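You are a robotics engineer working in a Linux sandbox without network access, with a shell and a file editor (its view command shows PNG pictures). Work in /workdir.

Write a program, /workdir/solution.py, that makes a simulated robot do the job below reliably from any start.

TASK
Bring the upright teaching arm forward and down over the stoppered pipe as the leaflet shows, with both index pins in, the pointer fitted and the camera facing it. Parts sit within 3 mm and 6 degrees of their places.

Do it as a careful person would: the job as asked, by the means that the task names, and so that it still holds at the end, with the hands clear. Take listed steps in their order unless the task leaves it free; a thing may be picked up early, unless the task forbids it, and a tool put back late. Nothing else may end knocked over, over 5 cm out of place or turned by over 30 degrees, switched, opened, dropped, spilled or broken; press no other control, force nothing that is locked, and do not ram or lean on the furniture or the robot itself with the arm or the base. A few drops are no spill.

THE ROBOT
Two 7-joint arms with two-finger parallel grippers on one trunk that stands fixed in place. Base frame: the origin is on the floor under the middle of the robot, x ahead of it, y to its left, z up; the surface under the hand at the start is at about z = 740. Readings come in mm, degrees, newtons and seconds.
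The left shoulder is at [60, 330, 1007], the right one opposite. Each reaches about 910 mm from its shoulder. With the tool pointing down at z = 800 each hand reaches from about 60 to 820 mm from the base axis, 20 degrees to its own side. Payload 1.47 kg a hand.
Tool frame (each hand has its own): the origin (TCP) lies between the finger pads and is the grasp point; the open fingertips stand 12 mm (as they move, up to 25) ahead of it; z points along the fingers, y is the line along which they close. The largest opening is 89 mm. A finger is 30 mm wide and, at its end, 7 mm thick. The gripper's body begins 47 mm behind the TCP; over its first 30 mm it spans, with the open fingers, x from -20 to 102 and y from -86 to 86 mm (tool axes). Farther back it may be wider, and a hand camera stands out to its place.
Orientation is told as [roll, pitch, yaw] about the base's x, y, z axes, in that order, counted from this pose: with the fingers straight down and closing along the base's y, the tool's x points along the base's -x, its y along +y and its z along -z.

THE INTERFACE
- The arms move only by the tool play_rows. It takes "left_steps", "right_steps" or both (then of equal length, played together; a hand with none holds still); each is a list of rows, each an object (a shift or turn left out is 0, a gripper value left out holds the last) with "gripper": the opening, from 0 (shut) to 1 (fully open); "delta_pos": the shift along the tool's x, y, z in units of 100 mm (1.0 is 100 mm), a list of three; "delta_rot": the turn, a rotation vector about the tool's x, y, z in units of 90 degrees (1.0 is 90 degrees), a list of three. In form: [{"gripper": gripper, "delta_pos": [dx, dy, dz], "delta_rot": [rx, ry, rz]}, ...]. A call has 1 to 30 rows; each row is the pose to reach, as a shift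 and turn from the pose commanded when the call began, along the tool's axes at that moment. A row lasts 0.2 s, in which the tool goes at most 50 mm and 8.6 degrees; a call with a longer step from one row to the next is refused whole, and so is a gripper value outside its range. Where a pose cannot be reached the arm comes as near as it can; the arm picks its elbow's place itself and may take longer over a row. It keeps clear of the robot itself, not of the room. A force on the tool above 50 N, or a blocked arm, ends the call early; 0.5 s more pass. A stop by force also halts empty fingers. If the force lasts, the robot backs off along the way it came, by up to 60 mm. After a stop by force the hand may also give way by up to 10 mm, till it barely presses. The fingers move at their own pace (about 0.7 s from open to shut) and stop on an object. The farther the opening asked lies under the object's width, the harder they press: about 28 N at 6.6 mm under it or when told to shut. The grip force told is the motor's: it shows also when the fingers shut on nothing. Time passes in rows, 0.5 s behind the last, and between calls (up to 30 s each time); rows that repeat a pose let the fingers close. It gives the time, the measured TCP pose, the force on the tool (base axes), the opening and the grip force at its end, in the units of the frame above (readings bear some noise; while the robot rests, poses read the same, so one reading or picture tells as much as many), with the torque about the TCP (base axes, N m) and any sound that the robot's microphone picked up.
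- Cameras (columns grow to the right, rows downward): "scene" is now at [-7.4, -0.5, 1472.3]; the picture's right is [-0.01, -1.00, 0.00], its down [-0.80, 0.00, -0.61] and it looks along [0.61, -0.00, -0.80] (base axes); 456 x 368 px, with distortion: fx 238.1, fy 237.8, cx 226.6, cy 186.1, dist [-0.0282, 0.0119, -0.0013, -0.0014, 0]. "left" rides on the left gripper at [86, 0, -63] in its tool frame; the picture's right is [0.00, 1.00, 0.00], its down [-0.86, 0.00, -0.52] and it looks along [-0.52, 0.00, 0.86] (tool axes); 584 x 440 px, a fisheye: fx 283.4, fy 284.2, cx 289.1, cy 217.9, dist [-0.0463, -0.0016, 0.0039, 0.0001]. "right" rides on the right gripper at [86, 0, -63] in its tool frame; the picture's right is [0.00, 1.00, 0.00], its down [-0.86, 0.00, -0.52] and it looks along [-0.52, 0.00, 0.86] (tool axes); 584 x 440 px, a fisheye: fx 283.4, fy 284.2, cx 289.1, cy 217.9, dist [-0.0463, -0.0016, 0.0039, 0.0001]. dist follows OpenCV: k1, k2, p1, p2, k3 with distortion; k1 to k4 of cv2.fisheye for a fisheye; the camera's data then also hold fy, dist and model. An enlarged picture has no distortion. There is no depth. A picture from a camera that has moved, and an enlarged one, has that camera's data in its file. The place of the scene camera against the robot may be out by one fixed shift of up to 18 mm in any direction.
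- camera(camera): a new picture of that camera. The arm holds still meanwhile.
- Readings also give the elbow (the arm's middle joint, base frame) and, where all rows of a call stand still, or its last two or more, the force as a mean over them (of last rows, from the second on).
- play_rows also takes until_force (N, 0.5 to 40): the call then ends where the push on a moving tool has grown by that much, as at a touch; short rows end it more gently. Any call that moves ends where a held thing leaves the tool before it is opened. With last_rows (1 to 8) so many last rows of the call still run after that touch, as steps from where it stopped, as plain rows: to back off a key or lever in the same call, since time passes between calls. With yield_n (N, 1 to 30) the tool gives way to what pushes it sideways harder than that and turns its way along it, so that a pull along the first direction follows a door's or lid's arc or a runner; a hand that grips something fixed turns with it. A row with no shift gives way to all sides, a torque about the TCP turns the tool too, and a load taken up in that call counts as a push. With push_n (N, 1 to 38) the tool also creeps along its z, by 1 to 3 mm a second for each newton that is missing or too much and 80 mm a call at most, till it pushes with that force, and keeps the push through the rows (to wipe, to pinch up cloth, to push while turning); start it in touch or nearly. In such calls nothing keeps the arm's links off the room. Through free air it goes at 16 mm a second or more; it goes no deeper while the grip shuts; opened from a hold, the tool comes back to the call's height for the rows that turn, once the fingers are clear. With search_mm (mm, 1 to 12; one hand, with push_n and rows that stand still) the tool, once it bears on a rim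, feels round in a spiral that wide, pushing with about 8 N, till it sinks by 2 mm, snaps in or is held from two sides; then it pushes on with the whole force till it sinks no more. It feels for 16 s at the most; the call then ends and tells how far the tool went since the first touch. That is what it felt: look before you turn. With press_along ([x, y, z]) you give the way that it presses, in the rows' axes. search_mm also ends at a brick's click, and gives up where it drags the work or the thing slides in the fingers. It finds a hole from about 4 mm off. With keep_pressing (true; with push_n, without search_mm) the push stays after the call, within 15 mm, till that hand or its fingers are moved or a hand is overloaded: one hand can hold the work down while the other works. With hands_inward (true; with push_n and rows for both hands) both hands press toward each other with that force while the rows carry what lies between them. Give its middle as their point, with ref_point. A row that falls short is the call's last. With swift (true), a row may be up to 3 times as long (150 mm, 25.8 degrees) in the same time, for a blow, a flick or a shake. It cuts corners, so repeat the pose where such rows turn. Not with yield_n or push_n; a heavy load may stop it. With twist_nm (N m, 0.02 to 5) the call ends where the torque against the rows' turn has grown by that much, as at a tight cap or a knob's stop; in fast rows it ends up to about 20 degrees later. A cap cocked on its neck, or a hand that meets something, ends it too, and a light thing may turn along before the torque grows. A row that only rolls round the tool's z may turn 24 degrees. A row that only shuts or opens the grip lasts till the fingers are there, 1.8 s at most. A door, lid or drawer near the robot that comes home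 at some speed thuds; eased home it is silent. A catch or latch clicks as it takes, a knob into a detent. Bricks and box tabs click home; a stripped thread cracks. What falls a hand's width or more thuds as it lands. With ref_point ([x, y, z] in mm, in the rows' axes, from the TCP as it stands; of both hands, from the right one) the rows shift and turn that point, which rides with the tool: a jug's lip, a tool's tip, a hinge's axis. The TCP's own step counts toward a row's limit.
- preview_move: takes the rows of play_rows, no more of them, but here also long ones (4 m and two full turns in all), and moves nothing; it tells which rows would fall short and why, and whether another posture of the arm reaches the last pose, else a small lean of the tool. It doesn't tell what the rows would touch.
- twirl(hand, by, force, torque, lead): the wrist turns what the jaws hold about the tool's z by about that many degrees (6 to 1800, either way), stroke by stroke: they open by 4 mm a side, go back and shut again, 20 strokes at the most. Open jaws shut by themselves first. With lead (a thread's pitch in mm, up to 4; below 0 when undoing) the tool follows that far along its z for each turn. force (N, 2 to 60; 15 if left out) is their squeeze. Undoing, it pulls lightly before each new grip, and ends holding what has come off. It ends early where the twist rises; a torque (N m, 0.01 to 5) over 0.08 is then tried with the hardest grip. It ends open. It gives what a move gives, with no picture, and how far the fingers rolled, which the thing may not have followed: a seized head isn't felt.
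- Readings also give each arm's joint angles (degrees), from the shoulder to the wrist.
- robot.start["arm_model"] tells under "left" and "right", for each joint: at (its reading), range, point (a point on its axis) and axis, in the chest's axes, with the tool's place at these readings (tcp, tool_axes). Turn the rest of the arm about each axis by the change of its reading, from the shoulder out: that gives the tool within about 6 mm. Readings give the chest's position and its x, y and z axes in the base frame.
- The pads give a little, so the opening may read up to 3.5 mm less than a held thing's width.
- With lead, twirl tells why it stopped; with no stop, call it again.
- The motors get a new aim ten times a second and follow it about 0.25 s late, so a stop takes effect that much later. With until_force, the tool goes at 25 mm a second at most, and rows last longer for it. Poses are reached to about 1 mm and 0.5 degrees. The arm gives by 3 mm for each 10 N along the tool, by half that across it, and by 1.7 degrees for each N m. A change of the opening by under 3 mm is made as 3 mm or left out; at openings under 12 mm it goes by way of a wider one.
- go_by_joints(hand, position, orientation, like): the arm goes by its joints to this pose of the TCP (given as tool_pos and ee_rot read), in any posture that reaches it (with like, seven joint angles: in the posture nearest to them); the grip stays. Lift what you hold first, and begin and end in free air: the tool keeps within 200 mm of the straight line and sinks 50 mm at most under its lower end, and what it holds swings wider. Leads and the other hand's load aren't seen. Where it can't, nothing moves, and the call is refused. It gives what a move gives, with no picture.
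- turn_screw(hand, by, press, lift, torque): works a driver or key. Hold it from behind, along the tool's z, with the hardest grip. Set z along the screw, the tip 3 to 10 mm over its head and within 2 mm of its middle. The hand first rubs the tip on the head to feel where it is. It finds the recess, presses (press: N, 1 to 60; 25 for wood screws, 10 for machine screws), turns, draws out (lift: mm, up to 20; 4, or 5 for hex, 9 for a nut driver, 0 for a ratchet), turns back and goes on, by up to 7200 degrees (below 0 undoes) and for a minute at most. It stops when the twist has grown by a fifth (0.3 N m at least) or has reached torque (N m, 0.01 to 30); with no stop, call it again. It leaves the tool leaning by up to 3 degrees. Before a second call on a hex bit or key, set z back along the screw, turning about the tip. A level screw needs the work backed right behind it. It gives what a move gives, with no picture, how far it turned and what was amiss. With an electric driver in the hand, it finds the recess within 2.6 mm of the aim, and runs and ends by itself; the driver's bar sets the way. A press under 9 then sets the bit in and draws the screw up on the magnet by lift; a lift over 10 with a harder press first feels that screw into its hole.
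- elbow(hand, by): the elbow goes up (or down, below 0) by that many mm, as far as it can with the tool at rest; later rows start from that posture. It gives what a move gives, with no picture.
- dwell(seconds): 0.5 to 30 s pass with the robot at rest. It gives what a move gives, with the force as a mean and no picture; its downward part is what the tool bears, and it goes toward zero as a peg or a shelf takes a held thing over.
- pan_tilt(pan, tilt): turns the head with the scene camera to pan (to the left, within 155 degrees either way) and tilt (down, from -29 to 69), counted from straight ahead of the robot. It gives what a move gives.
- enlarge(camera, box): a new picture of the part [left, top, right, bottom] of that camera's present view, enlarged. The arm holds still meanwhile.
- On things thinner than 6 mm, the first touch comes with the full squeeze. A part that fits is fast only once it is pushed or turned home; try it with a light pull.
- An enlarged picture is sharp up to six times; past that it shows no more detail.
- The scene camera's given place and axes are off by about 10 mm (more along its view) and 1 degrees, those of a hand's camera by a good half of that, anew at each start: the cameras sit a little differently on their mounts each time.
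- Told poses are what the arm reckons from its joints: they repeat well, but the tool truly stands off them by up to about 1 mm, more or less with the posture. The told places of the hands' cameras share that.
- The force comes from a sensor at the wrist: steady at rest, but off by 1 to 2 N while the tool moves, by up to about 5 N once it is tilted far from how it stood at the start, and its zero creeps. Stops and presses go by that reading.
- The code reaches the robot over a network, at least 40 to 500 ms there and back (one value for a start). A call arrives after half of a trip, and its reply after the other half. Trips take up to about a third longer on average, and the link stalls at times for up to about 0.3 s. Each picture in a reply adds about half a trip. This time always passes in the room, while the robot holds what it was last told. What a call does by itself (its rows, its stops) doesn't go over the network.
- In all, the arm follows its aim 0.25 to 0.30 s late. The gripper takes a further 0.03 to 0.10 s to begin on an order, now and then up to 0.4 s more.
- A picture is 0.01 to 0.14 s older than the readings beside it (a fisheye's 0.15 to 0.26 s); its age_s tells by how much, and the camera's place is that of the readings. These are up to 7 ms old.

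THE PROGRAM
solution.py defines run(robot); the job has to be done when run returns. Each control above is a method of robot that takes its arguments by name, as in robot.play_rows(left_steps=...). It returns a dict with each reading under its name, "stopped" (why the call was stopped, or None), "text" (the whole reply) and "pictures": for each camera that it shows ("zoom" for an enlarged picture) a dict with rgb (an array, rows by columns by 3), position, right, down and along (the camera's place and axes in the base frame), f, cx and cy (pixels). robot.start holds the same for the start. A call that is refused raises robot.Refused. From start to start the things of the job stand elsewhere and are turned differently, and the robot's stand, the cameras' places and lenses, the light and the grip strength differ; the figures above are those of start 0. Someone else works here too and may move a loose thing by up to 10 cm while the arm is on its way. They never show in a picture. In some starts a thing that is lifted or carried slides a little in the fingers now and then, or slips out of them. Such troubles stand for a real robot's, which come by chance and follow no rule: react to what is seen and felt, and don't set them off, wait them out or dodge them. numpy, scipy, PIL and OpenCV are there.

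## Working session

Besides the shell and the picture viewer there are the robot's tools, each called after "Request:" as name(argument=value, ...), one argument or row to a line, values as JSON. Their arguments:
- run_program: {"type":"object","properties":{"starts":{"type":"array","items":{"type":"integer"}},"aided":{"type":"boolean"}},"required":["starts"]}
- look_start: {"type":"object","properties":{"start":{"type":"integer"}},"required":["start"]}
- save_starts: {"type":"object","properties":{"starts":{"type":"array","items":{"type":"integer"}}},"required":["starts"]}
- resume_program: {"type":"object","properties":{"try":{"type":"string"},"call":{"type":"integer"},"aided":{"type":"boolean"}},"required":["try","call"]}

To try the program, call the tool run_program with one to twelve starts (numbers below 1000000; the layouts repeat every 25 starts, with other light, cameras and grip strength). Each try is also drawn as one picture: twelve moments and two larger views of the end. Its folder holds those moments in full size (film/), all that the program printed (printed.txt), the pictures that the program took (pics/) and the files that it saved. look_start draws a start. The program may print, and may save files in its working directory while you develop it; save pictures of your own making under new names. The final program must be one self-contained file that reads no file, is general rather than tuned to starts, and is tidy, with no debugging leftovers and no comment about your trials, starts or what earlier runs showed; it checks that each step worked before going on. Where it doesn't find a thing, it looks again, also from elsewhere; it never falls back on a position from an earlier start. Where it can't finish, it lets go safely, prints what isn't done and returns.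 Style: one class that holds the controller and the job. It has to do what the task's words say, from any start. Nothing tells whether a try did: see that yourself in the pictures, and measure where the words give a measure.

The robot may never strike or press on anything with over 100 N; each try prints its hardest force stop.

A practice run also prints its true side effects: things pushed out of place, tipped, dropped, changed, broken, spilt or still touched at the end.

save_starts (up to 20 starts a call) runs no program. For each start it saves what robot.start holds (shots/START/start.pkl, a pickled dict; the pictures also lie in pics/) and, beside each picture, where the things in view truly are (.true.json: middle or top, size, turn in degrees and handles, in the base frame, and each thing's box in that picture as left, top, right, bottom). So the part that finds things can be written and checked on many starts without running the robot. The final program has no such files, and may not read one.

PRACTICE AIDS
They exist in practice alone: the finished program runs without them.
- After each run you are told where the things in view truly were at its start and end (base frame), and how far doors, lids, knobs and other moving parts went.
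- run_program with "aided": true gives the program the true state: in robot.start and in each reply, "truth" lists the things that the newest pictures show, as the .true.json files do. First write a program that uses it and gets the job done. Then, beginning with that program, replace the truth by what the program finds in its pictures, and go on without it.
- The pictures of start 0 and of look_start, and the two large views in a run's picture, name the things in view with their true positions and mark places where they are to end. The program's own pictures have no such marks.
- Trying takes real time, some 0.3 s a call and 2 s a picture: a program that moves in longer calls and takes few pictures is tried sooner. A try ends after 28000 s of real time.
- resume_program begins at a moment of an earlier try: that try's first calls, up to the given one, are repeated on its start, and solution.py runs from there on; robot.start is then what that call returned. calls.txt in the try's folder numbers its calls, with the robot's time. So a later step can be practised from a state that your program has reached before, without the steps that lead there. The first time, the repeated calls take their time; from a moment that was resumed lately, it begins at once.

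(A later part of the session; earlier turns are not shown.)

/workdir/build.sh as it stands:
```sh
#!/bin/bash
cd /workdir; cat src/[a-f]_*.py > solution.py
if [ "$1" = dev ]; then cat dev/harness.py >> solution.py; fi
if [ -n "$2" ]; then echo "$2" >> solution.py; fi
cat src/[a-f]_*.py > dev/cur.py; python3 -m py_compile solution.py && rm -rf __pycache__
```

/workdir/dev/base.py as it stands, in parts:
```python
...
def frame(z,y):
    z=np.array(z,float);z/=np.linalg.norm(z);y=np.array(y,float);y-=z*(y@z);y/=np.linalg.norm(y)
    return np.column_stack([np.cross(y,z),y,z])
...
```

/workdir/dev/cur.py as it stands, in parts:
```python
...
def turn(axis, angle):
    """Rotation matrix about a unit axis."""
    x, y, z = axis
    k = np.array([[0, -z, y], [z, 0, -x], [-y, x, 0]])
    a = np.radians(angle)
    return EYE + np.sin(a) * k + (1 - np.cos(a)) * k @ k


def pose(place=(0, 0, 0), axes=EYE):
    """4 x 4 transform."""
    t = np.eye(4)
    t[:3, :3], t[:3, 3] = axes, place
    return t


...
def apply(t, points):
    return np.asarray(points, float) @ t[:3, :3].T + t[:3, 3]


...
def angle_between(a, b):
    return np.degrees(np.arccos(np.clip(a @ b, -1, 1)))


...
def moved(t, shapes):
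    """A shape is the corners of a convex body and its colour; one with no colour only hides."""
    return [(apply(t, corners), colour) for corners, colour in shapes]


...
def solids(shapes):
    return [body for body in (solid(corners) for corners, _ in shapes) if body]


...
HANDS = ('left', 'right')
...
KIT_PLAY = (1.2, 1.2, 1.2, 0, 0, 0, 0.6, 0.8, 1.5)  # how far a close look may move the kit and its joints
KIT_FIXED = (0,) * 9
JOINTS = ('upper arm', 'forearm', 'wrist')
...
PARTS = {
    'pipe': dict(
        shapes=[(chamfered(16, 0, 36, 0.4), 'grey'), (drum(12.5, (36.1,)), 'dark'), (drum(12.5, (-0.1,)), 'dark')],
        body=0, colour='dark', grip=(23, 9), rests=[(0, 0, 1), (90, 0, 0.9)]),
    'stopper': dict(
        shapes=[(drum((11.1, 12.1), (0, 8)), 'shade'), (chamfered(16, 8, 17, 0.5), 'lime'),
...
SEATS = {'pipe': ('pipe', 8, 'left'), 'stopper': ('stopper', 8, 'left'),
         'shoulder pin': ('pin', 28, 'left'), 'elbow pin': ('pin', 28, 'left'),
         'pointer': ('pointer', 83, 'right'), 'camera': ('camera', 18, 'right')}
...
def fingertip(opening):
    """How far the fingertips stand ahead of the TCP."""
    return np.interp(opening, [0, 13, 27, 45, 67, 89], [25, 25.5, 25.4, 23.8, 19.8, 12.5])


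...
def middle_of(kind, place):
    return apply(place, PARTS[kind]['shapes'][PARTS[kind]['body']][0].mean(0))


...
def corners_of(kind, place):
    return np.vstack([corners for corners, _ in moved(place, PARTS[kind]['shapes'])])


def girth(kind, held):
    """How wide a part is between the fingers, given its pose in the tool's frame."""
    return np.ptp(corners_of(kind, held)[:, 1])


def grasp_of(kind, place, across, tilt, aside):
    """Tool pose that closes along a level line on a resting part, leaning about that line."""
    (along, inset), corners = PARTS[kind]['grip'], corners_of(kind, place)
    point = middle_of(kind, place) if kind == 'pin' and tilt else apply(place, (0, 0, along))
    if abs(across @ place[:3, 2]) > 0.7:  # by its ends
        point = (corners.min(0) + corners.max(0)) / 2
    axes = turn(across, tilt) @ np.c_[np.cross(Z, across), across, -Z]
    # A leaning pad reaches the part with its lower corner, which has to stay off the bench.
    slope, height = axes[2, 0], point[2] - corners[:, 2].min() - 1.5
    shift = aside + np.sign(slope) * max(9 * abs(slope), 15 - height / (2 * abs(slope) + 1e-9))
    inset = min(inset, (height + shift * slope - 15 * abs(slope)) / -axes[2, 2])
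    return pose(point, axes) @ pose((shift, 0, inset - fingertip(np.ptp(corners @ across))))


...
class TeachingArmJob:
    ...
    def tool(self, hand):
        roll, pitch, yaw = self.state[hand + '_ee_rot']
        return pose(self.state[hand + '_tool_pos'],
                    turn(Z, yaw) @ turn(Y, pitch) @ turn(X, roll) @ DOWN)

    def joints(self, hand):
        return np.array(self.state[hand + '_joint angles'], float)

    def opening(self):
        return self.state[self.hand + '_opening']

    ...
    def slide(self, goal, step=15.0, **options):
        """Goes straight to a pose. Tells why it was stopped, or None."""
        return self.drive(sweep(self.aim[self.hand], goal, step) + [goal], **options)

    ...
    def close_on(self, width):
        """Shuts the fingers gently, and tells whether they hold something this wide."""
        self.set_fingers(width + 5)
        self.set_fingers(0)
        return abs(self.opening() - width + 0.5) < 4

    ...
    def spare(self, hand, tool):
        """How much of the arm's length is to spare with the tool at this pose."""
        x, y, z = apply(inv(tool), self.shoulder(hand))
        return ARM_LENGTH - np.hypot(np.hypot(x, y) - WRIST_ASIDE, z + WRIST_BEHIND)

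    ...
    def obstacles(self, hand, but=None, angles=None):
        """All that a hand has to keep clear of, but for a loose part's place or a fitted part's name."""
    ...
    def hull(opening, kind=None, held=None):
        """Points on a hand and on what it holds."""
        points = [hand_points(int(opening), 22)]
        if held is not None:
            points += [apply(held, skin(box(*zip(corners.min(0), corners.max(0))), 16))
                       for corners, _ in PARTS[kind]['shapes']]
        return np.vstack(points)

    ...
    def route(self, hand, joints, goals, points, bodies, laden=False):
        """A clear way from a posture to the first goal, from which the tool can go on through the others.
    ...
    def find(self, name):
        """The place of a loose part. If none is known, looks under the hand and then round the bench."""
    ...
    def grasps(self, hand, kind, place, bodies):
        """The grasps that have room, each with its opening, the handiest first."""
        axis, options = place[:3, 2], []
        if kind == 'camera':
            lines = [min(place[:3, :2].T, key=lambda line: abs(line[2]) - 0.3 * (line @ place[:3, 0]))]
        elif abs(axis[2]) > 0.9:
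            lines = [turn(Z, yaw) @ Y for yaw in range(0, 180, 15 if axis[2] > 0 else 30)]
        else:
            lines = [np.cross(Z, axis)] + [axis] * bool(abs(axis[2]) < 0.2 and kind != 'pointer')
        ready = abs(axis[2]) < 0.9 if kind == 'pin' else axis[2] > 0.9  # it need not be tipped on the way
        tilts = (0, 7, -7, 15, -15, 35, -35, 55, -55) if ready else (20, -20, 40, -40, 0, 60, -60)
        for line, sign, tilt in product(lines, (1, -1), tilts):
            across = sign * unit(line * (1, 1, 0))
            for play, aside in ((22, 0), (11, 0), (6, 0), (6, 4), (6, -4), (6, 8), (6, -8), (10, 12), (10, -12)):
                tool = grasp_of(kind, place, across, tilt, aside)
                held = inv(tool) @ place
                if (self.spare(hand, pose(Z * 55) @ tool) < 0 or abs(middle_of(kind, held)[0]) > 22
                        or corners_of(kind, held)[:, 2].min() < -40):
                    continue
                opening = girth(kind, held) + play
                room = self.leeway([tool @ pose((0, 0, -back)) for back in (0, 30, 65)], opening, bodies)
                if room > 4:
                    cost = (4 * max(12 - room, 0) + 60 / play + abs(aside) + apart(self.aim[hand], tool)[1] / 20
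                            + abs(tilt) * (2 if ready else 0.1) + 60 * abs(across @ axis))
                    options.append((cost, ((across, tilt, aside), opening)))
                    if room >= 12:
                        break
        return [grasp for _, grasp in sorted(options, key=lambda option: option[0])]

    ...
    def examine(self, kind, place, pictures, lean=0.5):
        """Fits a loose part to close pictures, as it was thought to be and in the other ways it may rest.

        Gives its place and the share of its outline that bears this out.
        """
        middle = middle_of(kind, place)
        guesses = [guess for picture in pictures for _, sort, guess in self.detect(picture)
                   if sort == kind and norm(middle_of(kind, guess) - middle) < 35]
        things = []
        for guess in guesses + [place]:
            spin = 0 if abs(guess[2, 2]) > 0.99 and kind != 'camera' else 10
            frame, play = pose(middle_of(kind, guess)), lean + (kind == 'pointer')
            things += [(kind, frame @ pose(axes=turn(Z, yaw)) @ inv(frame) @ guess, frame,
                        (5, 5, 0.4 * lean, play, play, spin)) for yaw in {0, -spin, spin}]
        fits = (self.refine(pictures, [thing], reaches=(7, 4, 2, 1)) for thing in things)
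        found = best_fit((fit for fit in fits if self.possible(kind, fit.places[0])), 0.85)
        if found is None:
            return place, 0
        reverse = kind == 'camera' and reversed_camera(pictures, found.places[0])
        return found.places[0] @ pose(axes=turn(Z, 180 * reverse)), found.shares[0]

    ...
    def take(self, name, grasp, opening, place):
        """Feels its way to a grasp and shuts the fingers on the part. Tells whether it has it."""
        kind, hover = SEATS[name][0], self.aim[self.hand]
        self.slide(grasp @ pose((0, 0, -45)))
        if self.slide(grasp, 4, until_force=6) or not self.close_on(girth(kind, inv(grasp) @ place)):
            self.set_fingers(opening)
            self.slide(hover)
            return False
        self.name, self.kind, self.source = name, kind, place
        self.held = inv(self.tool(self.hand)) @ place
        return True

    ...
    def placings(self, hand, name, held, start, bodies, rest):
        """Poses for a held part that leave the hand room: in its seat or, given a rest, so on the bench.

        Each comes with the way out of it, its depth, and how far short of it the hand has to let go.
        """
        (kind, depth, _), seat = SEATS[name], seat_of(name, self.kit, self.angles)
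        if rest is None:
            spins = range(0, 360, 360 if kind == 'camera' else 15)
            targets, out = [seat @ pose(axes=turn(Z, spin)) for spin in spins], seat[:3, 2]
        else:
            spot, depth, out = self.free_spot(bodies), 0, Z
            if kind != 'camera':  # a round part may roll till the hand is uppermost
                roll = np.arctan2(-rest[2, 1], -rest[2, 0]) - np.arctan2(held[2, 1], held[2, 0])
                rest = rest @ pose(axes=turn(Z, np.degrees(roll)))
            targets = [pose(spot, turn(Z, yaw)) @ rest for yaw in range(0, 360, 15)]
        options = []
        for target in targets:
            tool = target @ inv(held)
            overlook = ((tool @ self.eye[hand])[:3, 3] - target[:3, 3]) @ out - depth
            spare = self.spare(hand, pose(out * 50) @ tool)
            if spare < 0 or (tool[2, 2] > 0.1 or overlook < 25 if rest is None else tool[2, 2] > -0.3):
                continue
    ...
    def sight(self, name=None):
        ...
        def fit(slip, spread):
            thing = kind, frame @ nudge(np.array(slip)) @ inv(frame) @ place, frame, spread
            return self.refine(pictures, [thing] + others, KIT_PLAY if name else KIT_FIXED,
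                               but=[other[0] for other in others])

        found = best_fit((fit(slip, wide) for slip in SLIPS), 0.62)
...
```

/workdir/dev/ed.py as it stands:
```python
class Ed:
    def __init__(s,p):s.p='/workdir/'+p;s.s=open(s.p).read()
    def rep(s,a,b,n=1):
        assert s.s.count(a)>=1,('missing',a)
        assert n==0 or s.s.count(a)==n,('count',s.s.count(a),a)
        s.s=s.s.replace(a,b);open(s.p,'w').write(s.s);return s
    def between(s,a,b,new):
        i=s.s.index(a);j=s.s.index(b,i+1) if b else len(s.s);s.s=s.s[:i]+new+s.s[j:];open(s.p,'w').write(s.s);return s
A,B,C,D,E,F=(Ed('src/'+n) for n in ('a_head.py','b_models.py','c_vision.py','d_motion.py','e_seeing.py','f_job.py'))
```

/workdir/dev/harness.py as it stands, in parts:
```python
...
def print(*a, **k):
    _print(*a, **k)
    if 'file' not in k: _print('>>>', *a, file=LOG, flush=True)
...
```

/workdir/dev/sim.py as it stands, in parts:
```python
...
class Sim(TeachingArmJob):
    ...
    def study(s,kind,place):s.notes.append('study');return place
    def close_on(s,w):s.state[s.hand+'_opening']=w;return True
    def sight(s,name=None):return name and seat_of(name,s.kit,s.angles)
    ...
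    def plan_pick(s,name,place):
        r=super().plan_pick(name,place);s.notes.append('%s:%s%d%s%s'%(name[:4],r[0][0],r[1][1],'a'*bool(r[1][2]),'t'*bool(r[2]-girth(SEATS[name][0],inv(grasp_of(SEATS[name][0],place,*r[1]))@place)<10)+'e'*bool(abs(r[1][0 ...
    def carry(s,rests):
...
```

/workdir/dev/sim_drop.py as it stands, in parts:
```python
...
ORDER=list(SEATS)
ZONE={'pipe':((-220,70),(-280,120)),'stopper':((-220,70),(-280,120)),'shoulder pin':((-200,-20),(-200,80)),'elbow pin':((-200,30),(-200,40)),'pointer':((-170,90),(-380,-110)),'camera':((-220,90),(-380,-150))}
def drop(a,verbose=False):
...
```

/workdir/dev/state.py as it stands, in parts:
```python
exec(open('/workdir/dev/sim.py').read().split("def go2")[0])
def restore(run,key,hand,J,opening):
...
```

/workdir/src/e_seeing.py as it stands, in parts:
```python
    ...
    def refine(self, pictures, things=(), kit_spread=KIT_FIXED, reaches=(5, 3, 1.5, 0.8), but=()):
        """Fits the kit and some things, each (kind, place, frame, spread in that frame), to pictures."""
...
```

```bash
cd /workdir; export OMP_NUM_THREADS=1; python3 - <<'X'
exec(open('dev/ed.py').read())
B.rep('''KIT_FIXED = (0,) * 9''','''KIT_PUSHED = (2, 2, 2, 0.3, 0.3, 0.3, 2, 2, 2)  # the same, where a part that caught may have moved them
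KIT_FIXED = (0,) * 9''')
F.rep('''            return self.refine(pictures, [thing] + others, KIT_PLAY if name else KIT_FIXED,
                               but=[other[0] for other in others])
''','''            if name == 'pointer':
                return self.refine(pictures, [thing], KIT_PUSHED, (8, 5, 3, 1.5, 0.8))
            return self.refine(pictures, [thing] + others, KIT_PLAY if name else KIT_FIXED,
                               but=[other[0] for other in others])
''')
F.rep('''                            + abs(tilt) * (2 if ready else 0.1) + 60 * abs(across @ axis))''','''                            + (2 * abs(tilt) if ready else angle_between(tool[:3, 2], -axis) / 2)
                            + 60 * abs(across @ axis))''')
F.rep('''for yaw in {0, -spin, spin}]''','''for yaw in (0, -spin, spin, 180)[:4 if spin else 1]]''')
X
./build.sh; cat > dev/sim_far.py <<'X'
# dry run: one part lies on or behind the plate
exec(open('/workdir/dev/sim_drop.py').read().split("if __name__")[0])
for k in ZONE:ZONE[k]=((0,135),ZONE[k][1])
if __name__=='__main__':
    if sys.argv[1]=='v':print(drop((sys.argv[2],int(sys.argv[3])),True))
    else:
        from multiprocessing import Pool
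        with Pool(2) as P:
            for l in P.imap(drop,[(n,s) for n in (sys.argv[3:] or ORDER) for s in range(int(sys.argv[1]),int(sys.argv[2]))]):print(l,flush=True)
X
time python3 dev/sim_far.py 0 12 > /tmp/far0.txt 2>&1; cut -c1-150 /tmp/far0.txt
```

```text
pipe/0 p0/0 (109,85) ax[0.0, 0.0] 62s pipe:l0 | OK 
pipe/1 p90/0 (37,-178) ax[0.3, 0.9] 4s pipe:l0 down pipe:l60 | OK 
pipe/2 p90/0 (96,-93) ax[-0.4, 0.9] 21s pipe:l40ate down pipe:l0 down pipe:l0 down pipe:l0 down | FAIL no grip on the pipe reaches its seat 
pipe/3 p0/0 (85,112) ax[0.0, 0.0] 26s pipe:l0 | OK 
pipe/4 p0/0 (110,46) ax[0.0, 0.0] 5s pipe:l35 | OK 
pipe/5 p90/0 (21,111) ax[0.8, 0.6] 3s pipe:l-20 down pipe:l0 | OK 
pipe/6 p0/0 (12,110) ax[0.0, 0.0] 4s pipe:l0 | OK 
pipe/7 p90/0 (88,-274) ax[-1.0, -0.2] 4s pipe:r-20at down pipe:l0 | OK 
pipe/8 p90/0 (48,-44) ax[1.0, 0.1] 11s pipe:l-20ate down pipe:l-40at | OK 
pipe/9 p90/0 (38,-114) ax[-0.1, -1.0] 2s pipe:r60 | OK 
pipe/10 p0/0 (99,-96) ax[0.0, 0.0] 19s pipe:l35 | OK 
pipe/11 p90/0 (43,-123) ax[-0.9, -0.3] 4s pipe:l60 | OK 
stopper/0 p180/0 (42,-110) ax[-0.0, -0.0] 26s stop:l-20at down stop:l60 | OK 
stopper/1 p180/0 (24,-122) ax[0.0, 0.0] 18s stop:l-20at down stop:l60 | OK 
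stopper/2 p0/0 (46,-97) ax[0.0, 0.0] 4s stop:l0a | OK 
stopper/3 p60/0 (62,115) ax[-0.7, -0.5] 2s stop:l0 down stop:l60 | OK 
stopper/4 p90/0 (17,-271) ax[0.6, 0.8] 6s stop:l20e down stop:l-20 | OK 
stopper/5 p180/0 (37,-120) ax[0.0, 0.0] 18s stop:l-20at down stop:l60 | OK 
stopper/6 p180/0 (35,-112) ax[0.0, 0.0] 23s stop:l-20at down stop:l60 | OK 
stopper/7 p90/0 (53,-148) ax[0.7, -0.7] 1s stop:r0at | OK 
stopper/8 p60/0 (98,-163) ax[0.7, 0.5] 5s stop:l20at | OK 
stopper/9 p0/0 (115,-246) ax[0.0, 0.0] 2s stop:l35at | OK 
stopper/10 p60/0 (27,-261) ax[-0.1, 0.9] 33s stop:l-20a | OK 
stopper/11 p0/0 (50,-52) ax[0.0, 0.0] 18s stop:l-15at | OK 
shoulder pin/0 p90/0 (58,-12) ax[0.5, 0.9] 3s shoulder pin:none study shoulder pin:none | FAIL the pin lies out of reach 
shoulder pin/1 p90/0 (104,0) ax[-0.5, -0.9] 2s shoulder pin:none study shoulder pin:none | FAIL the pin lies out of reach 
shoulder pin/2 p90/0 (118,39) ax[0.3, -1.0] 2s shou:l15at short17 | OK 
shoulder pin/3 p90/0 (27,-138) ax[-1.0, 0.2] 3s shoulder pin:none study shoulder pin:none | FAIL the pin lies out of reach 
shoulder pin/4 p90/0 (44,-169) ax[0.6, 0.8] 3s shoulder pin:none study shoulder pin:none | FAIL the pin lies out of reach 
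shoulder pin/5 p90/0 (94,-110) ax[0.3, 1.0] 2s shoulder pin:none study shoulder pin:none | FAIL the pin lies out of reach 
shoulder pin/6 p90/0 (22,-105) ax[-0.9, 0.4] 4s shoulder pin:none study shoulder pin:none | FAIL the pin lies out of reach 
shoulder pin/7 p90/0 (108,5) ax[0.5, 0.9] 2s shoulder pin:none study shoulder pin:none | FAIL the pin lies out of reach 
shoulder pin/8 p90/0 (60,-142) ax[-0.2, 1.0] 3s shoulder pin:none study shoulder pin:none | FAIL the pin lies out of reach 
shoulder pin/9 p90/0 (1,-111) ax[0.2, -1.0] 4s shoulder pin:none study shoulder pin:none | FAIL the pin lies out of reach 
shoulder pin/10 p90/0 (128,54) ax[0.8, 0.6] 2s shou:l7 short11 | OK 
shoulder pin/11 p90/0 (64,-95) ax[0.6, -0.8] 3s shoulder pin:none study shoulder pin:none | FAIL the pin lies out of reach 
elbow pin/0 p90/0 (15,-106) ax[-0.1, 1.0] 4s elbow pin:none study elbow pin:none | FAIL the pin lies out of reach 
elbow pin/1 p90/0 (20,-76) ax[0.8, -0.7] 4s elbow pin:none study elbow pin:none | FAIL the pin lies out of reach 
elbow pin/2 p90/0 (49,-148) ax[0.7, 0.8] 3s elbow pin:none study elbow pin:none | FAIL the pin lies out of reach 
elbow pin/3 p90/0 (68,-64) ax[-0.4, 0.9] 3s elbow pin:none study elbow pin:none | FAIL the pin lies out of reach 
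elbow pin/4 p90/0 (63,-37) ax[0.2, -1.0] 2s elbow pin:none study elbow pin:none | FAIL the pin lies out of reach 
elbow pin/5 p90/0 (85,23) ax[0.2, -1.0] 2s elbow pin:none study elbow pin:none | FAIL the pin lies out of reach 
elbow pin/6 p90/0 (107,-57) ax[0.5, 0.8] 2s elbow pin:none study elbow pin:none | FAIL the pin lies out of reach 
elbow pin/7 p90/0 (8,-82) ax[0.5, 0.8] 4s elbow pin:none study elbow pin:none | FAIL the pin lies out of reach 
elbow pin/8 p90/0 (50,-155) ax[0.8, -0.5] 4s elbow pin:none study elbow pin:none | FAIL the pin lies out of reach 
elbow pin/9 p90/0 (13,-94) ax[0.2, 1.0] 4s elbow pin:none study elbow pin:none | FAIL the pin lies out of reach 
elbow pin/10 p90/0 (108,-172) ax[-0.4, -0.9] 2s elbow pin:none study elbow pin:none | FAIL the pin lies out of reach 
elbow pin/11 p90/0 (86,-13) ax[-1.0, 0.0] 2s elbow pin:none study elbow pin:none | FAIL the pin lies out of reach 
pointer/0 p86/0 (10,-216) ax[0.7, 0.7] 3s poin:r0a down poin:r-20 | OK 
pointer/1 p86/0 (83,-280) ax[-0.1, 1.0] 1s pointer:none study pointer:none | FAIL the pointer lies out of reach 
pointer/2 p86/0 (86,-224) ax[0.2, 1.0] 1s pointer:none study pointer:none | FAIL the pointer lies out of reach 
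pointer/3 p86/0 (47,-167) ax[0.8, -0.6] 1s pointer:none study pointer:none | FAIL the pointer lies out of reach 
pointer/4 p86/0 (122,-377) ax[0.3, 1.0] 3s poin:r0at down poin:r-20 | OK 
pointer/5 p86/0 (28,-317) ax[1.0, -0.2] 1s pointer:none study pointer:none | FAIL the pointer lies out of reach 
pointer/6 p86/0 (84,-170) ax[-0.1, 1.0] 1s pointer:none study pointer:none | FAIL the pointer lies out of reach 
pointer/7 p86/0 (10,-374) ax[-0.9, 0.4] 2s poin:r-20a | OK 
pointer/8 p86/0 (58,-349) ax[1.0, 0.3] 3s poin:r0 down poin:r-20 | OK 
pointer/9 p86/0 (13,-353) ax[-0.3, 0.9] 1s pointer:none study pointer:none | FAIL the pointer lies out of reach 
pointer/10 p86/0 (90,-227) ax[-0.2, 1.0] 3s poin:r40at down poin:r60 | OK 
pointer/11 p86/0 (82,-259) ax[-0.0, 1.0] 2s poin:r0 | OK 
camera/0 p69/270 (7,-291) ax[0.5, 0.8] 2s came:r-20 down came:r0 | OK 
camera/1 p90/0 (47,-326) ax[-0.9, 0.5] 2s came:r40 down came:r0 | OK 
camera/2 p90/0 (72,-308) ax[-0.5, -0.9] 2s came:r40 down came:r0 | OK 
camera/3 p180/0 (46,-158) ax[-0.0, 0.0] 2s camera:none study camera:none | FAIL the camera lies out of reach 
camera/4 p90/180 (73,-333) ax[-0.1, 1.0] 1s came:r0 | OK 
camera/5 p69/90 (35,-327) ax[0.9, 0.2] 3s came:r60at down came:r-20 down came:r0 | OK 
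camera/6 p69/270 (82,-280) ax[0.9, 0.3] 2s came:r0a down came:r0 | OK 
camera/7 p90/180 (36,-370) ax[0.2, -1.0] 1s came:r-20t | OK 
camera/8 p90/0 (2,-374) ax[-0.4, -0.9] 2s came:r40 down came:r0 | OK 
camera/9 p90/0 (41,-379) ax[0.5, 0.9] 2s came:r-20 down came:r0 | OK 
camera/10 p69/90 (33,-359) ax[-0.8, -0.5] 4s came:r60a down came:r0 | OK 
camera/11 p180/0 (55,-164) ax[0.0, -0.0] 2s camera:none study camera:none | FAIL the camera lies out of reach 
real	3m39.224s
user	7m14.177s
sys	0m0.333s
```

```bash
cd /workdir; export OMP_NUM_THREADS=1; grep -n "girth\|close_on" src/*.py
```

```text
src/b_models.py:184:def girth(kind, held):
src/d_motion.py:73:    def close_on(self, width):
src/f_job.py:41:                opening = girth(kind, held) + play
src/f_job.py:119:        if self.slide(grasp, 4, until_force=6) or not self.close_on(girth(kind, inv(grasp) @ place)):
src/f_job.py:200:                                   girth(kind, held) + 8, bodies)
src/f_job.py:210:        points = self.hull(girth(kind, held), kind, held)
src/f_job.py:414:        width, (along, inset) = girth(kind, pose(axes=turn(Z, 90))), PARTS[kind]['grip']
src/f_job.py:497:        if self.slide(arc[0], 5, until_force=6) or not self.close_on(width):
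```

```bash
cd /workdir; export OMP_NUM_THREADS=1; python3 - <<'X'
exec(open('dev/ed.py').read())
B.between('def girth(kind, held):','    axes = turn(across, tilt)','''def girth(kind, held):
    """How wide a part is between the fingers, given its pose in the tool's frame."""
    shapes = [shape for shape in PARTS[kind]['shapes'] if shape[1] != 'plain' or abs(held[1, 2]) > 0.9]
    return np.ptp(np.vstack([corners for corners, _ in moved(held, shapes)])[:, 1])


def askew(held):
    """Whether a part is pinched by its corners, which will only do to take it to a better spot."""
    return 0.35 < abs(held[1, 2]) < 0.9


def grasp_of(kind, place, across, tilt, aside):
    """Tool pose that closes along a level line on a resting part, leaning about that line."""
    (along, inset), corners = PARTS[kind]['grip'], corners_of(kind, place)
    slant = abs(across @ place[:3, 2])
    point = middle_of(kind, place) if kind == 'pin' and (tilt or slant > 0.35) else apply(place, (0, 0, along))
    if slant > 0.9:  # by its ends
        point = (corners.min(0) + corners.max(0)) / 2
''')
B.rep('''    return pose(point, axes) @ pose((shift, 0, inset - fingertip(np.ptp(corners @ across))))''',
'''    tool = pose(point, axes)
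    return tool @ pose((shift, 0, inset - fingertip(girth(kind, inv(tool) @ place))))''')
F.rep('''            lines = [np.cross(Z, axis)] + [axis] * bool(abs(axis[2]) < 0.2 and kind != 'pointer')
''','''            skews = (0, 28, -28, 52, -52) if kind in ('pin', 'pointer') else (0,)
            lines = [turn(Z, skew) @ np.cross(Z, axis) for skew in skews]
            lines += [axis] * bool(abs(axis[2]) < 0.2 and kind != 'pointer')
''')
F.rep('''        for line, sign, tilt in product(lines, (1, -1), tilts):''','''        bodies = bodies + solids(moved(place, [shape for shape in PARTS[kind]['shapes'] if shape[1] == 'plain']))
        for line, sign, tilt in product(lines, (1, -1), tilts):''')
F.rep('''                if (self.spare(hand, pose(Z * 55) @ tool) < 0 or abs(middle_of(kind, held)[0]) > 22
                        or corners_of(kind, held)[:, 2].min() < -40):''','''                if self.spare(hand, pose(Z * 55) @ tool) < 0 or abs(middle_of(kind, held)[0]) > 22:''')
F.rep('''+ 60 * abs(across @ axis))''','''+ 60 * abs(across @ axis) + 100 * askew(held))''')
F.rep('''        kind, hover = SEATS[name][0], self.aim[self.hand]
        self.slide(grasp @ pose((0, 0, -45)))
        if self.slide(grasp, 4, until_force=6) or not self.close_on(girth(kind, inv(grasp) @ place)):''','''        kind, hover, held = SEATS[name][0], self.aim[self.hand], inv(grasp) @ place
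        self.slide(grasp @ pose((0, 0, -45)))
        if self.slide(grasp, 4, until_force=6) or not self.close_on(girth(kind, held), 18 if askew(held) else 4):''')
D.rep('''    def close_on(self, width):
        """Shuts the fingers gently, and tells whether they hold something this wide."""''','''    def close_on(self, width, slack=4):
        """Shuts the fingers gently, and tells whether they hold something this wide, or a slack less."""''')
D.rep('''        return abs(self.opening() - width + 0.5) < 4''','''        return max(width - slack, 13) < self.opening() + 0.5 < width + 4''')
F.rep('''            spins = range(0, 360, 360 if kind == 'camera' else 15)
''','''            spins = () if askew(held) else range(0, 360, 360 if kind == 'camera' else 15)
''')
F.rep('''                roll = np.arctan2(-rest[2, 1], -rest[2, 0]) - np.arctan2(held[2, 1], held[2, 0])
''','''                up = (start @ held)[2] if askew(held) else -held[2]
                roll = np.arctan2(rest[2, 1], rest[2, 0]) - np.arctan2(up[1], up[0])
''')
S=Ed('dev/sim.py');S.rep("def close_on(s,w):","def close_on(s,w,*a):").rep("""+'e'*bool(abs(r[1][0]@place[:3,2])>.7))""","""+'e'*bool(abs(r[1][0]@place[:3,2])>.9)+'k'*bool(.35<abs(r[1][0]@place[:3,2])<.9))""")
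X
./build.sh; time python3 dev/sim_far.py 0 12 'shoulder pin' 'elbow pin' pointer > /tmp/far1.txt 2>&1; cut -c1-150 /tmp/far1.txt
```

```text
shoulder pin/0 p90/0 (58,-12) ax[0.5, 0.9] 7s shoulder pin:none study shoulder pin:none | FAIL the pin lies out of reach 
shoulder pin/1 p90/0 (104,0) ax[-0.5, -0.9] 5s shoulder pin:none study shoulder pin:none | FAIL the pin lies out of reach 
shoulder pin/2 p90/0 (118,39) ax[0.3, -1.0] 2s shou:l15at short17 | OK 
shoulder pin/3 p90/0 (27,-138) ax[-1.0, 0.2] 9s shoulder pin:none study shoulder pin:none | FAIL the pin lies out of reach 
shoulder pin/4 p90/0 (44,-169) ax[0.6, 0.8] 8s shoulder pin:none study shoulder pin:none | FAIL the pin lies out of reach 
shoulder pin/5 p90/0 (94,-110) ax[0.3, 1.0] 5s shoulder pin:none study shoulder pin:none | FAIL the pin lies out of reach 
shoulder pin/6 p90/0 (22,-105) ax[-0.9, 0.4] 10s shoulder pin:none study shoulder pin:none | FAIL the pin lies out of reach 
shoulder pin/7 p90/0 (108,5) ax[0.5, 0.9] 6s shou:l7ak down shou:l0 | OK 
shoulder pin/8 p90/0 (60,-142) ax[-0.2, 1.0] 9s shoulder pin:none study shoulder pin:none | FAIL the pin lies out of reach 
shoulder pin/9 p90/0 (1,-111) ax[0.2, -1.0] 12s shoulder pin:none study shoulder pin:none | FAIL the pin lies out of reach 
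shoulder pin/10 p90/0 (128,54) ax[0.8, 0.6] 2s shou:l7 short11 | OK 
shoulder pin/11 p90/0 (64,-95) ax[0.6, -0.8] 8s shoulder pin:none study shoulder pin:none | FAIL the pin lies out of reach 
elbow pin/0 p90/0 (15,-106) ax[-0.1, 1.0] 12s elbow pin:none study elbow pin:none | FAIL the pin lies out of reach 
elbow pin/1 p90/0 (20,-76) ax[0.8, -0.7] 10s elbow pin:none study elbow pin:none | FAIL the pin lies out of reach 
elbow pin/2 p90/0 (49,-148) ax[0.7, 0.8] 8s elbow pin:none study elbow pin:none | FAIL the pin lies out of reach 
elbow pin/3 p90/0 (68,-64) ax[-0.4, 0.9] 7s elbow pin:none study elbow pin:none | FAIL the pin lies out of reach 
elbow pin/4 p90/0 (63,-37) ax[0.2, -1.0] 7s elbow pin:none study elbow pin:none | FAIL the pin lies out of reach 
elbow pin/5 p90/0 (85,23) ax[0.2, -1.0] 6s elbow pin:none study elbow pin:none | FAIL the pin lies out of reach 
elbow pin/6 p90/0 (107,-57) ax[0.5, 0.8] 5s elbow pin:none study elbow pin:none | FAIL the pin lies out of reach 
elbow pin/7 p90/0 (8,-82) ax[0.5, 0.8] 12s elbow pin:none study elbow pin:none | FAIL the pin lies out of reach 
elbow pin/8 p90/0 (50,-155) ax[0.8, -0.5] 7s elbo:r-15ak down elbo:l0 short12.5 | OK 
elbow pin/9 p90/0 (13,-94) ax[0.2, 1.0] 11s elbow pin:none study elbow pin:none | FAIL the pin lies out of reach 
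elbow pin/10 p90/0 (108,-172) ax[-0.4, -0.9] 4s elbow pin:none study elbow pin:none | FAIL the pin lies out of reach 
elbow pin/11 p90/0 (86,-13) ax[-1.0, 0.0] 6s elbow pin:none study elbow pin:none | FAIL the pin lies out of reach 
pointer/0 p86/0 (10,-216) ax[0.7, 0.7] 6s poin:r0a down poin:r-20 | OK 
pointer/1 p86/0 (83,-280) ax[-0.1, 1.0] 5s poin:r20ak down poin:r-20 | OK 
pointer/2 p86/0 (86,-224) ax[0.2, 1.0] 3s pointer:none study pointer:none | FAIL the pointer lies out of reach 
pointer/3 p86/0 (47,-167) ax[0.8, -0.6] 20s poin:r-20atk down poin:r-20 | OK 
pointer/4 p86/0 (122,-377) ax[0.3, 1.0] 4s poin:r0at down poin:r-20 | OK 
pointer/5 p86/0 (28,-317) ax[1.0, -0.2] 3s pointer:none study pointer:none | FAIL the pointer lies out of reach 
pointer/6 p86/0 (84,-170) ax[-0.1, 1.0] 4s pointer:none study pointer:none | FAIL the pointer lies out of reach 
pointer/7 p86/0 (10,-374) ax[-0.9, 0.4] 2s poin:r-20a | OK 
pointer/8 p86/0 (58,-349) ax[1.0, 0.3] 6s poin:r0 down poin:r-20 | OK 
pointer/9 p86/0 (13,-353) ax[-0.3, 0.9] 5s poin:r40k down poin:r60 | OK 
pointer/10 p86/0 (90,-227) ax[-0.2, 1.0] 5s poin:r40at down poin:r60 | OK 
pointer/11 p86/0 (82,-259) ax[-0.0, 1.0] 3s poin:r0 | OK 
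real	2m4.494s
user	4m4.748s
sys	0m0.285s
```

```bash
cd /workdir; export OMP_NUM_THREADS=1; cat > /tmp/g.py <<'X'
exec(open('/workdir/dev/sim_far.py').read().split("if __name__=='__main__':\n    if sys")[0])
def inst(s,name):
    place=s.find(name);out=[]
    for a in ([(0,0,70),(0,70,70),(-8,-8,70)] if name=='shoulder pin' else [(40,0,70),(40,-8,0),(0,0,70)]):
        s.angles=np.array(a,float);t0=time.time()
        ok=False
        for hand in HANDS:
            bodies,around=s.obstacles(hand,place),s.obstacles(hand)
            for g,o in s.grasps(hand,'pin',place,bodies):
                tool=grasp_of('pin',place,*g)
                if s.route(hand,s.joints(hand),[tool@pose((0,0,-65)),tool,pose(Z*55)@tool],s.hull(o),around):ok=hand[0]+str(g[1]);break
            if ok:break
        out.append('%s:%s'%(a,ok))
    s.notes+=out
Sim.install=inst
from multiprocessing import Pool
with Pool(2) as P:
    for l in P.imap(drop,[(n,s) for n in ('shoulder pin','elbow pin') for s in range(12)]):print(l,flush=True)
X
python3 /tmp/g.py
```

```text
shoulder pin/0 p90/0 (58,-12) ax[0.5, 0.9] 10s (0, 0, 70):False (0, 70, 70):False (-8, -8, 70):False | OK 
shoulder pin/1 p90/0 (104,0) ax[-0.5, -0.9] 7s (0, 0, 70):False (0, 70, 70):False (-8, -8, 70):False | OK 
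shoulder pin/2 p90/0 (118,39) ax[0.3, -1.0] 4s (0, 0, 70):l7 (0, 70, 70):l7 (-8, -8, 70):l-35 | OK 
shoulder pin/3 p90/0 (27,-138) ax[-1.0, 0.2] 33s (0, 0, 70):r0 (0, 70, 70):r-15 (-8, -8, 70):l-7 | OK 
shoulder pin/4 p90/0 (44,-169) ax[0.6, 0.8] 104s (0, 0, 70):l0 (0, 70, 70):l0 (-8, -8, 70):l0 | OK 
shoulder pin/5 p90/0 (94,-110) ax[0.3, 1.0] 13s (0, 0, 70):l35 (0, 70, 70):r35 (-8, -8, 70):l35 | OK 
shoulder pin/6 p90/0 (22,-105) ax[-0.9, 0.4] 36s (0, 0, 70):l-7 (0, 70, 70):l-35 (-8, -8, 70):l0 | OK 
shoulder pin/7 p90/0 (108,5) ax[0.5, 0.9] 4s (0, 0, 70):l-35 (0, 70, 70):l-35 (-8, -8, 70):l-35 | OK 
shoulder pin/8 p90/0 (60,-142) ax[-0.2, 1.0] 81s (0, 0, 70):l-7 (0, 70, 70):l-7 (-8, -8, 70):l0 | OK 
shoulder pin/9 p90/0 (1,-111) ax[0.2, -1.0] 57s (0, 0, 70):l-7 (0, 70, 70):l55 (-8, -8, 70):l0 | OK 
shoulder pin/10 p90/0 (128,54) ax[0.8, 0.6] 5s (0, 0, 70):l0 (0, 70, 70):l0 (-8, -8, 70):l35 | OK 
shoulder pin/11 p90/0 (64,-95) ax[0.6, -0.8] 402s (0, 0, 70):r15 (0, 70, 70):r-35 (-8, -8, 70):l-15 | OK 
elbow pin/0 p90/0 (15,-106) ax[-0.1, 1.0] 50s (40, 0, 70):False (40, -8, 0):l-35 (0, 0, 70):l-7 | OK 
elbow pin/1 p90/0 (20,-76) ax[0.8, -0.7] 15s (40, 0, 70):False (40, -8, 0):False (0, 0, 70):l-15 | OK 
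elbow pin/2 p90/0 (49,-148) ax[0.7, 0.8] 50s (40, 0, 70):False (40, -8, 0):r-35 (0, 0, 70):l-15 | OK 
elbow pin/3 p90/0 (68,-64) ax[-0.4, 0.9] 11s (40, 0, 70):False (40, -8, 0):False (0, 0, 70):r-7 | OK 
elbow pin/4 p90/0 (63,-37) ax[0.2, -1.0] 10s (40, 0, 70):False (40, -8, 0):False (0, 0, 70):r55 | OK 
elbow pin/5 p90/0 (85,23) ax[0.2, -1.0] 8s (40, 0, 70):False (40, -8, 0):False (0, 0, 70):False | OK 
elbow pin/6 p90/0 (107,-57) ax[0.5, 0.8] 23s (40, 0, 70):False (40, -8, 0):r55 (0, 0, 70):r35 | OK 
elbow pin/7 p90/0 (8,-82) ax[0.5, 0.8] 19s (40, 0, 70):False (40, -8, 0):False (0, 0, 70):l-7 | OK 
elbow pin/8 p90/0 (50,-155) ax[0.8, -0.5] 51s (40, 0, 70):r-15 (40, -8, 0):l35 (0, 0, 70):l0 | OK 
elbow pin/9 p90/0 (13,-94) ax[0.2, 1.0] 39s (40, 0, 70):False (40, -8, 0):False (0, 0, 70):l-15 | OK 
elbow pin/10 p90/0 (108,-172) ax[-0.4, -0.9] 14s (40, 0, 70):False (40, -8, 0):r35 (0, 0, 70):l35 | OK 
elbow pin/11 p90/0 (86,-13) ax[-1.0, 0.0] 8s (40, 0, 70):False (40, -8, 0):False (0, 0, 70):False | OK 
```

```bash
cd /workdir; export OMP_NUM_THREADS=1; python3 - <<'X'
import re,glob,numpy as np
for f in sorted(glob.glob('runs/0[23]*/log.txt')):
    L=open(f).read().split('\n');Y=None
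    for i,l in enumerate(L):
        m=re.match(r'kit \[ *([\d.]+) +([\d.]+)',l)
        if m:Y=float(m[2])
        m=re.match(r'  DROP (.*) from \[(.*)\] pace (\d+)',l)
        if m and Y:
            p=np.array(m[2].split(),float);kind=m[1].split()[-1];nx=re.search(r'\] \[|#\d+ t\d+ pl . \d+ +\[([^\]]*)\]',L[i+1]);pv=re.search(r'go . 0 +\[([^\]]*)\]',L[i-1])
            v=(np.array(nx[1].split(),float)-np.array(pv[1].split(),float)) if nx and nx[1] and pv else np.zeros(3)
            fin=None
            for l2 in L[i+1:i+150]:
                if 'STEP' in l2:break
                if ('  examine '+kind in l2 or '  survey' in l2) and 'TRUE [(' in l2:
                    T=[np.array(x.split(','),float) for x in re.findall(r'\(\[([^\]]*)\]',l2.split('TRUE')[1])]
                    T=[t for t in T if t[2]<800 or kind!='pin']
                    if kind=='pin' and m[1][0]=='s' and len(T)<2:continue
                    if T:fin=T;break
            print(f[5:16],m[1].ljust(12),(p-(623,Y,740)).round().astype(int),'move',v.round().astype(int),'->',*([(t-(623,Y,740)).round().astype(int) for t in fin] if fin else ['?']))
X
```

```text
028_start26 pipe         [ -66 -175   47] move [40  5 -2] -> [ -60 -181   27]
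028_start26 pipe         [-239   -3   54] move [-24  30   2] -> [-300    2   15]
028_start26 stopper      [-162 -131   77] move [ 53 -43  -1] -> [-177 -118    8]
028_start29 pipe         [ 82  79 230] move [-131  -11   30] -> [ 246 -671 -725]
028_start32 pipe         [-181  -24   57] move [ 49 -50   5] -> [-168  -41   18]
028_start32 stopper      [-142  -90   57] move [ 75 -38  11] -> [-146  -81    8]
028_start32 stopper      [  -2 -168   71] move [0 0 0] -> [ 63 -89  20]
028_start32 shoulder pin [-62  69  71] move [ 12 -53  28] -> [-95 105   8] [-140 -140    8]
028_start32 elbow pin    [ -55 -104  173] move [ 39   4 -15] -> [ -42 -103   20]
028_start32 pointer      [   2 -182  167] move [0 0 0] -> [  27 -204   19]
028_start32 pointer      [   1 -165  180] move [0 0 0] -> [   0 -164  109]
028_start61 pipe         [-146 -172   46] move [93 -2  1] -> [-123 -174   18]
028_start61 pipe         [ -53 -177   49] move [46 11 -6] -> [-145 -142   15]
028_start61 stopper      [  -2 -164   72] move [0 0 0] -> [   6 -224   20]
028_start61 stopper      [   2 -172   70] move [0 0 0] -> [   3 -173   57]
028_start61 shoulder pin [-25  68 103] move [-10 -57 105] -> [-300   -5    8] [-148  -64    8]
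028_start61 elbow pin    [-320  -39   64] move [ 19 -24  -6] -> [-309  -96    8]
028_start61 elbow pin    [-279  -72   81] move [32 -4 13] -> [-292  -77    8]
028_start61 pointer      [   2 -182  169] move [0 0 0] -> [  42 -301    7]
028_start61 pointer      [   9 -294   77] move [ 4 38 45] -> [  65 -389    7]
028_start61 camera       [-116 -269   78] move [72 22  1] -> [ -95 -262   35]
028_start61 camera       [ -82 -258   57] move [72 24  4] -> [ -56 -251   35]
030_start30 pipe         [-104 -175  118] move [70  9 -2] -> [-151 -170   18]
030_start30 stopper      [-111 -179  100] move [ 91   7 -21] -> [-115   15    8]
030_start30 stopper      [ -59 -179   66] move [ 1 -4  0] -> [-115   15    8]
030_start54 pipe         [-164 -169   44] move [158   3  -2] -> [-141 -184   18]
030_start54 shoulder pin [-65 -13  86] move [15  1 13] -> [-153  -66    8] [-95 -40  28]
030_start75 pipe         [-90 126  56] move [-91 -22   0] -> [-92 120  15]
030_start75 stopper      [-330  291  363] move [ 24 -17 -11] -> [-347  257    8]
030_start75 stopper      [-206   35  117] move [ -3   0 -68] -> [-226   45    9]
030_start75 shoulder pin [-112  -88   71] move [61 70 30] -> [-91 -22   8] [-119 -224    8]
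030_start75 elbow pin    [-192  -65  134] move [-7 -8  1] -> [-118 -123    8]
030_start75 pointer      [   2 -204  168] move [-2 22 -1] -> [  85 -305    7]
030_start75 camera       [-208  -98   27] move [-16  33   9] -> [-230  -95   12]
030_start86 pipe         [-187 -155   43] move [ 70 -20   4] -> [-168 -170   18]
030_start86 stopper      [ 80 183 203] move [  5 -37 -13] -> [253 354   8]
030_start86 stopper      [-54 153 125] move [-98 -78 -12] -> [-225   40   14]
030_start86 elbow pin    [-54 -92 114] move [ 43 -10  42] -> [  99 -170    8]
031_start10 pipe         [ -21 -171   44] move [0 0 0] -> [ -59 -174   27]
031_start10 stopper      [-166  111  271] move [  19 -104  -55] -> [138  40   8]
031_start10 elbow pin    [ -22 -124  139] move [ 9 19 13] -> [135 -98   8]
031_start27 pipe         [ 38 179  56] move [-72 -65  -4] -> [ 17 155  18]
031_start27 stopper      [-117   45  117] move [ -40 -146   -6] -> [-99 -57   8]
031_start27 shoulder pin [-66 -33  93] move [15 17  9] -> [-106  -78    8] [-138 -138    8]
031_start27 elbow pin    [-116 -124  184] move [-6 -6  7] -> [-311  -43    8]
031_start27 pointer      [  -5 -275  131] move [ 0  6 10] -> [  71 -311    7]
031_start33 pipe         [ -38 -172   56] move [ 34   5 -14] -> [  29 -167   33]
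031_start33 stopper      [ -88 -175   76] move [86 10 -6] -> [ -33 -224   20]
031_start51 pipe         [-162  -52   51] move [-12 -65  -5] -> [-221  -22   15]
031_start51 stopper      [ 98  87 138] move [-5  1 66] -> [126  11   8]
031_start55 stopper      [-198   78   23] move [0 0 0] -> [-198   78    8]
031_start55 shoulder pin [-129  -44   71] move [68 19 27] -> [-147  -18    8] [-168 -113    8]
031_start55 elbow pin    [-132  -99  156] move [103  -2   1] -> [-151 -100    8]
031_start55 pointer      [  15 -263  131] move [-14  46  37] -> [ -36 -238   16]
031_start55 camera       [  42 -303   53] move [ 2 89 -1] -> [  66 -115   17]
031_start79 pipe         [-148  -36   71] move [ -29 -104  -23] -> [-168 -225   15]
031_start79 stopper      [  -7 -166   71] move [0 0 0] -> [  -8 -167   56]
031_start79 shoulder pin [-55 -16  95] move [-1  0  0] -> [-153  -66    8] [-164   54    8]
031_start79 elbow pin    [-133   12  111] move [-10 -22  17] -> [-138   52    8]
031_start79 pointer      [   2 -182  167] move [0 0 0] -> [  22 -316    7]
031_start79 camera       [-249 -179  126] move [-50  19 -68] -> [-212 -148   35]
```

```bash
cd /workdir; export OMP_NUM_THREADS=1; grep -n -i "left the tool" -B6 runs/032_start12[56]/calls.txt | cut -c1-150 | head -30; python3 dev/sim_far.py v pipe 2 | cut -c1-120 | tail -70
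```

```text
   go l 0 [ 280.  400. 1130.] [ 0.  0. 60.] [ -18.  -46.    0.  127.    0.   99. -138.]
   go r 0 [ 280. -400. 1130.] [  0.   0. -60.] [ -18.  -46.    0.  127.    0.   99. -138.]
   go l 0 [ 413.  350. 1072.] [ -7. -13. 118.] [ 11. -24.  -4. 123. -16.  83. -52.]
   go l 0 [495. 177. 984.] [-28.   8. 164.] [ 40.  -2.  -7. 120. -32.  67.  33.]
   go l 0 [433. -51. 862.] [   0.   40. -154.] [ 69.  20. -11. 116. -49.  52. 119.]
   go l 0 [683. -51. 827.] [   0.   40. -154.] [ 46.  52. -10.  72. -41.  47.  94.]
   pl l 1 [683. -51. 827.] [   0.   40. -154.] [ 46.  52. -10.  72. -41.  47.  94.]
   pl l 3 [694. -46. 811.] [   0.   40. -154.] [ 45.  55. -10.  70. -41.  46.  93.]
   pl l 13 [720. -33. 777.] [  -0.   40. -154.] [ 42.  62. -10.  64. -40.  44.  92.]
   pl l 8 [720. -33. 832.] [  -0.   40. -154.] [ 42.  56.  -9.  65. -39.  47.  89.]
   go l 0 [683. -51. 827.] [   0.   40. -154.] [ 46.  52. -10.  72. -41.  47.  94.]
   go l 0 [433. -51. 862.] [   0.   40. -154.] [ 69.  20. -11. 116. -49.  52. 119.]
   go l 0 [395. 107. 794.] [  -0.    0. -150.] [ 44.   6. -10. 143.   2.  31.  62.]
   pl l 5 [395. 107. 778.] [  -0.    0. -150.] [ 44.   9. -10. 143.   3.  28.  61.]
   pl l 14 [395. 107. 768.] [  -0.    0. -150.] [ 44.  10.  -9. 143.   4.  27.  61.]
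   pl l 1 [395. 107. 768.] [  -0.    0. -150.] [ 44.  10.  -9. 143.   4.  27.  61.]
   pl l 1 [395. 107. 768.] [  -0.    0. -150.] [ 44.  10.  -9. 143.   4.  27.  61.]
   pl l 8 [395. 107. 833.] [  -0.    0. -150.] [ 44.   0. -10. 142.   0.  38.  64.]
   go l 0 [380. 104. 837.] [  0.   0. 120.] [ 45.  -2. -10. 143.  -1.  39. -24.]
   pl l 1 [380. 104. 837.] [  0.   0. 120.] [ 45.  -2. -10. 143.  -1.  39. -24.]
   pl l 3 [380. 104. 817.] [  0.   0. 120.] [ 45.   1. -10. 144.   0.  35. -25.]
   pl l 13 [380. 104. 772.] [  0.   0. 120.] [ 45.   8.  -9. 145.   3.  27. -27.]
   pl l 8 [380. 104. 827.] [  0.   0. 120.] [ 45.  -1. -10. 144.  -0.  37. -25.]
   go l 0 [381. 104. 794.] [  0.   0. 120.] [ 45.   4. -10. 145.   1.  31. -26.]
   pl l 5 [381. 104. 778.] [  0.   0. 120.] [ 45.   7. -10. 145.   3.  28. -27.]
   pl l 14 [381. 104. 768.] [  0.   0. 120.] [ 45.   9.  -9. 145.   3.  26. -27.]
   pl l 1 [381. 104. 768.] [  0.   0. 120.] [ 45.   9.  -9. 145.   3.  26. -27.]
   pl l 1 [381. 104. 768.] [  0.   0. 120.] [ 45.   9.  -9. 145.   3.  26. -27.]
   pl l 8 [381. 104. 833.] [  0.   0. 120.] [ 45.  -2. -10. 144.  -1.  38. -24.]
   go l 0 [380. 104. 837.] [  0.   0. 120.] [ 45.  -2. -10. 143.  -1.  39. -24.]
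   pl l 1 [380. 104. 837.] [  0.   0. 120.] [ 45.  -2. -10. 143.  -1.  39. -24.]
   pl l 3 [380. 104. 817.] [  0.   0. 120.] [ 45.   1. -10. 144.   0.  35. -25.]
   pl l 13 [380. 104. 772.] [  0.   0. 120.] [ 45.   8.  -9. 145.   3.  27. -27.]
   pl l 8 [380. 104. 827.] [  0.   0. 120.] [ 45.  -1. -10. 144.  -0.  37. -25.]
   go l 0 [381. 104. 794.] [ -0.   0. 120.] [ 45.   4. -10. 145.   1.  31. -26.]
   pl l 5 [380. 104. 778.] [ -0.   0. 120.] [ 45.   7. -10. 145.   3.  28. -27.]
   pl l 14 [380. 104. 768.] [ -0.   0. 120.] [ 45.   9.  -9. 145.   3.  26. -27.]
   pl l 1 [380. 104. 768.] [ -0.   0. 120.] [ 45.   9.  -9. 145.   3.  26. -27.]
   pl l 1 [380. 104. 768.] [ -0.   0. 120.] [ 45.   9.  -9. 145.   3.  26. -27.]
   pl l 8 [380. 104. 833.] [ -0.   0. 120.] [ 45.  -2. -10. 144.  -1.  38. -24.]
   go l 0 [380. 104. 837.] [  0.   0. 120.] [ 45.  -2. -10. 143.  -1.  39. -24.]
   pl l 1 [380. 104. 837.] [  0.   0. 120.] [ 45.  -2. -10. 143.  -1.  39. -24.]
   pl l 3 [380. 104. 817.] [  0.   0. 120.] [ 45.   1. -10. 144.   0.  35. -25.]
   pl l 13 [380. 104. 772.] [  0.   0. 120.] [ 45.   8.  -9. 145.   3.  27. -27.]
   pl l 8 [380. 104. 827.] [  0.   0. 120.] [ 45.  -1. -10. 144.  -0.  37. -25.]
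   go l 0 [381. 104. 794.] [  0.   0. 120.] [ 45.   4. -10. 145.   1.  31. -26.]
   pl l 5 [380. 104. 778.] [  0.   0. 120.] [ 45.   7. -10. 145.   3.  28. -27.]
   pl l 14 [380. 104. 768.] [  0.   0. 120.] [ 45.   9.  -9. 145.   3.  26. -27.]
   pl l 1 [380. 104. 768.] [  0.   0. 120.] [ 45.   9.  -9. 145.   3.  26. -27.]
   pl l 1 [380. 104. 768.] [  0.   0. 120.] [ 45.   9.  -9. 145.   3.  26. -27.]
   pl l 8 [380. 104. 833.] [  0.   0. 120.] [ 45.  -2. -10. 144.  -1.  38. -24.]
pipe/2 p90/0 (96,-93) ax[-0.4, 0.9] 19s pipe:l40ate down pipe:l0 down pipe:l0 down pipe:l0 down | FAIL no grip on the pi
```

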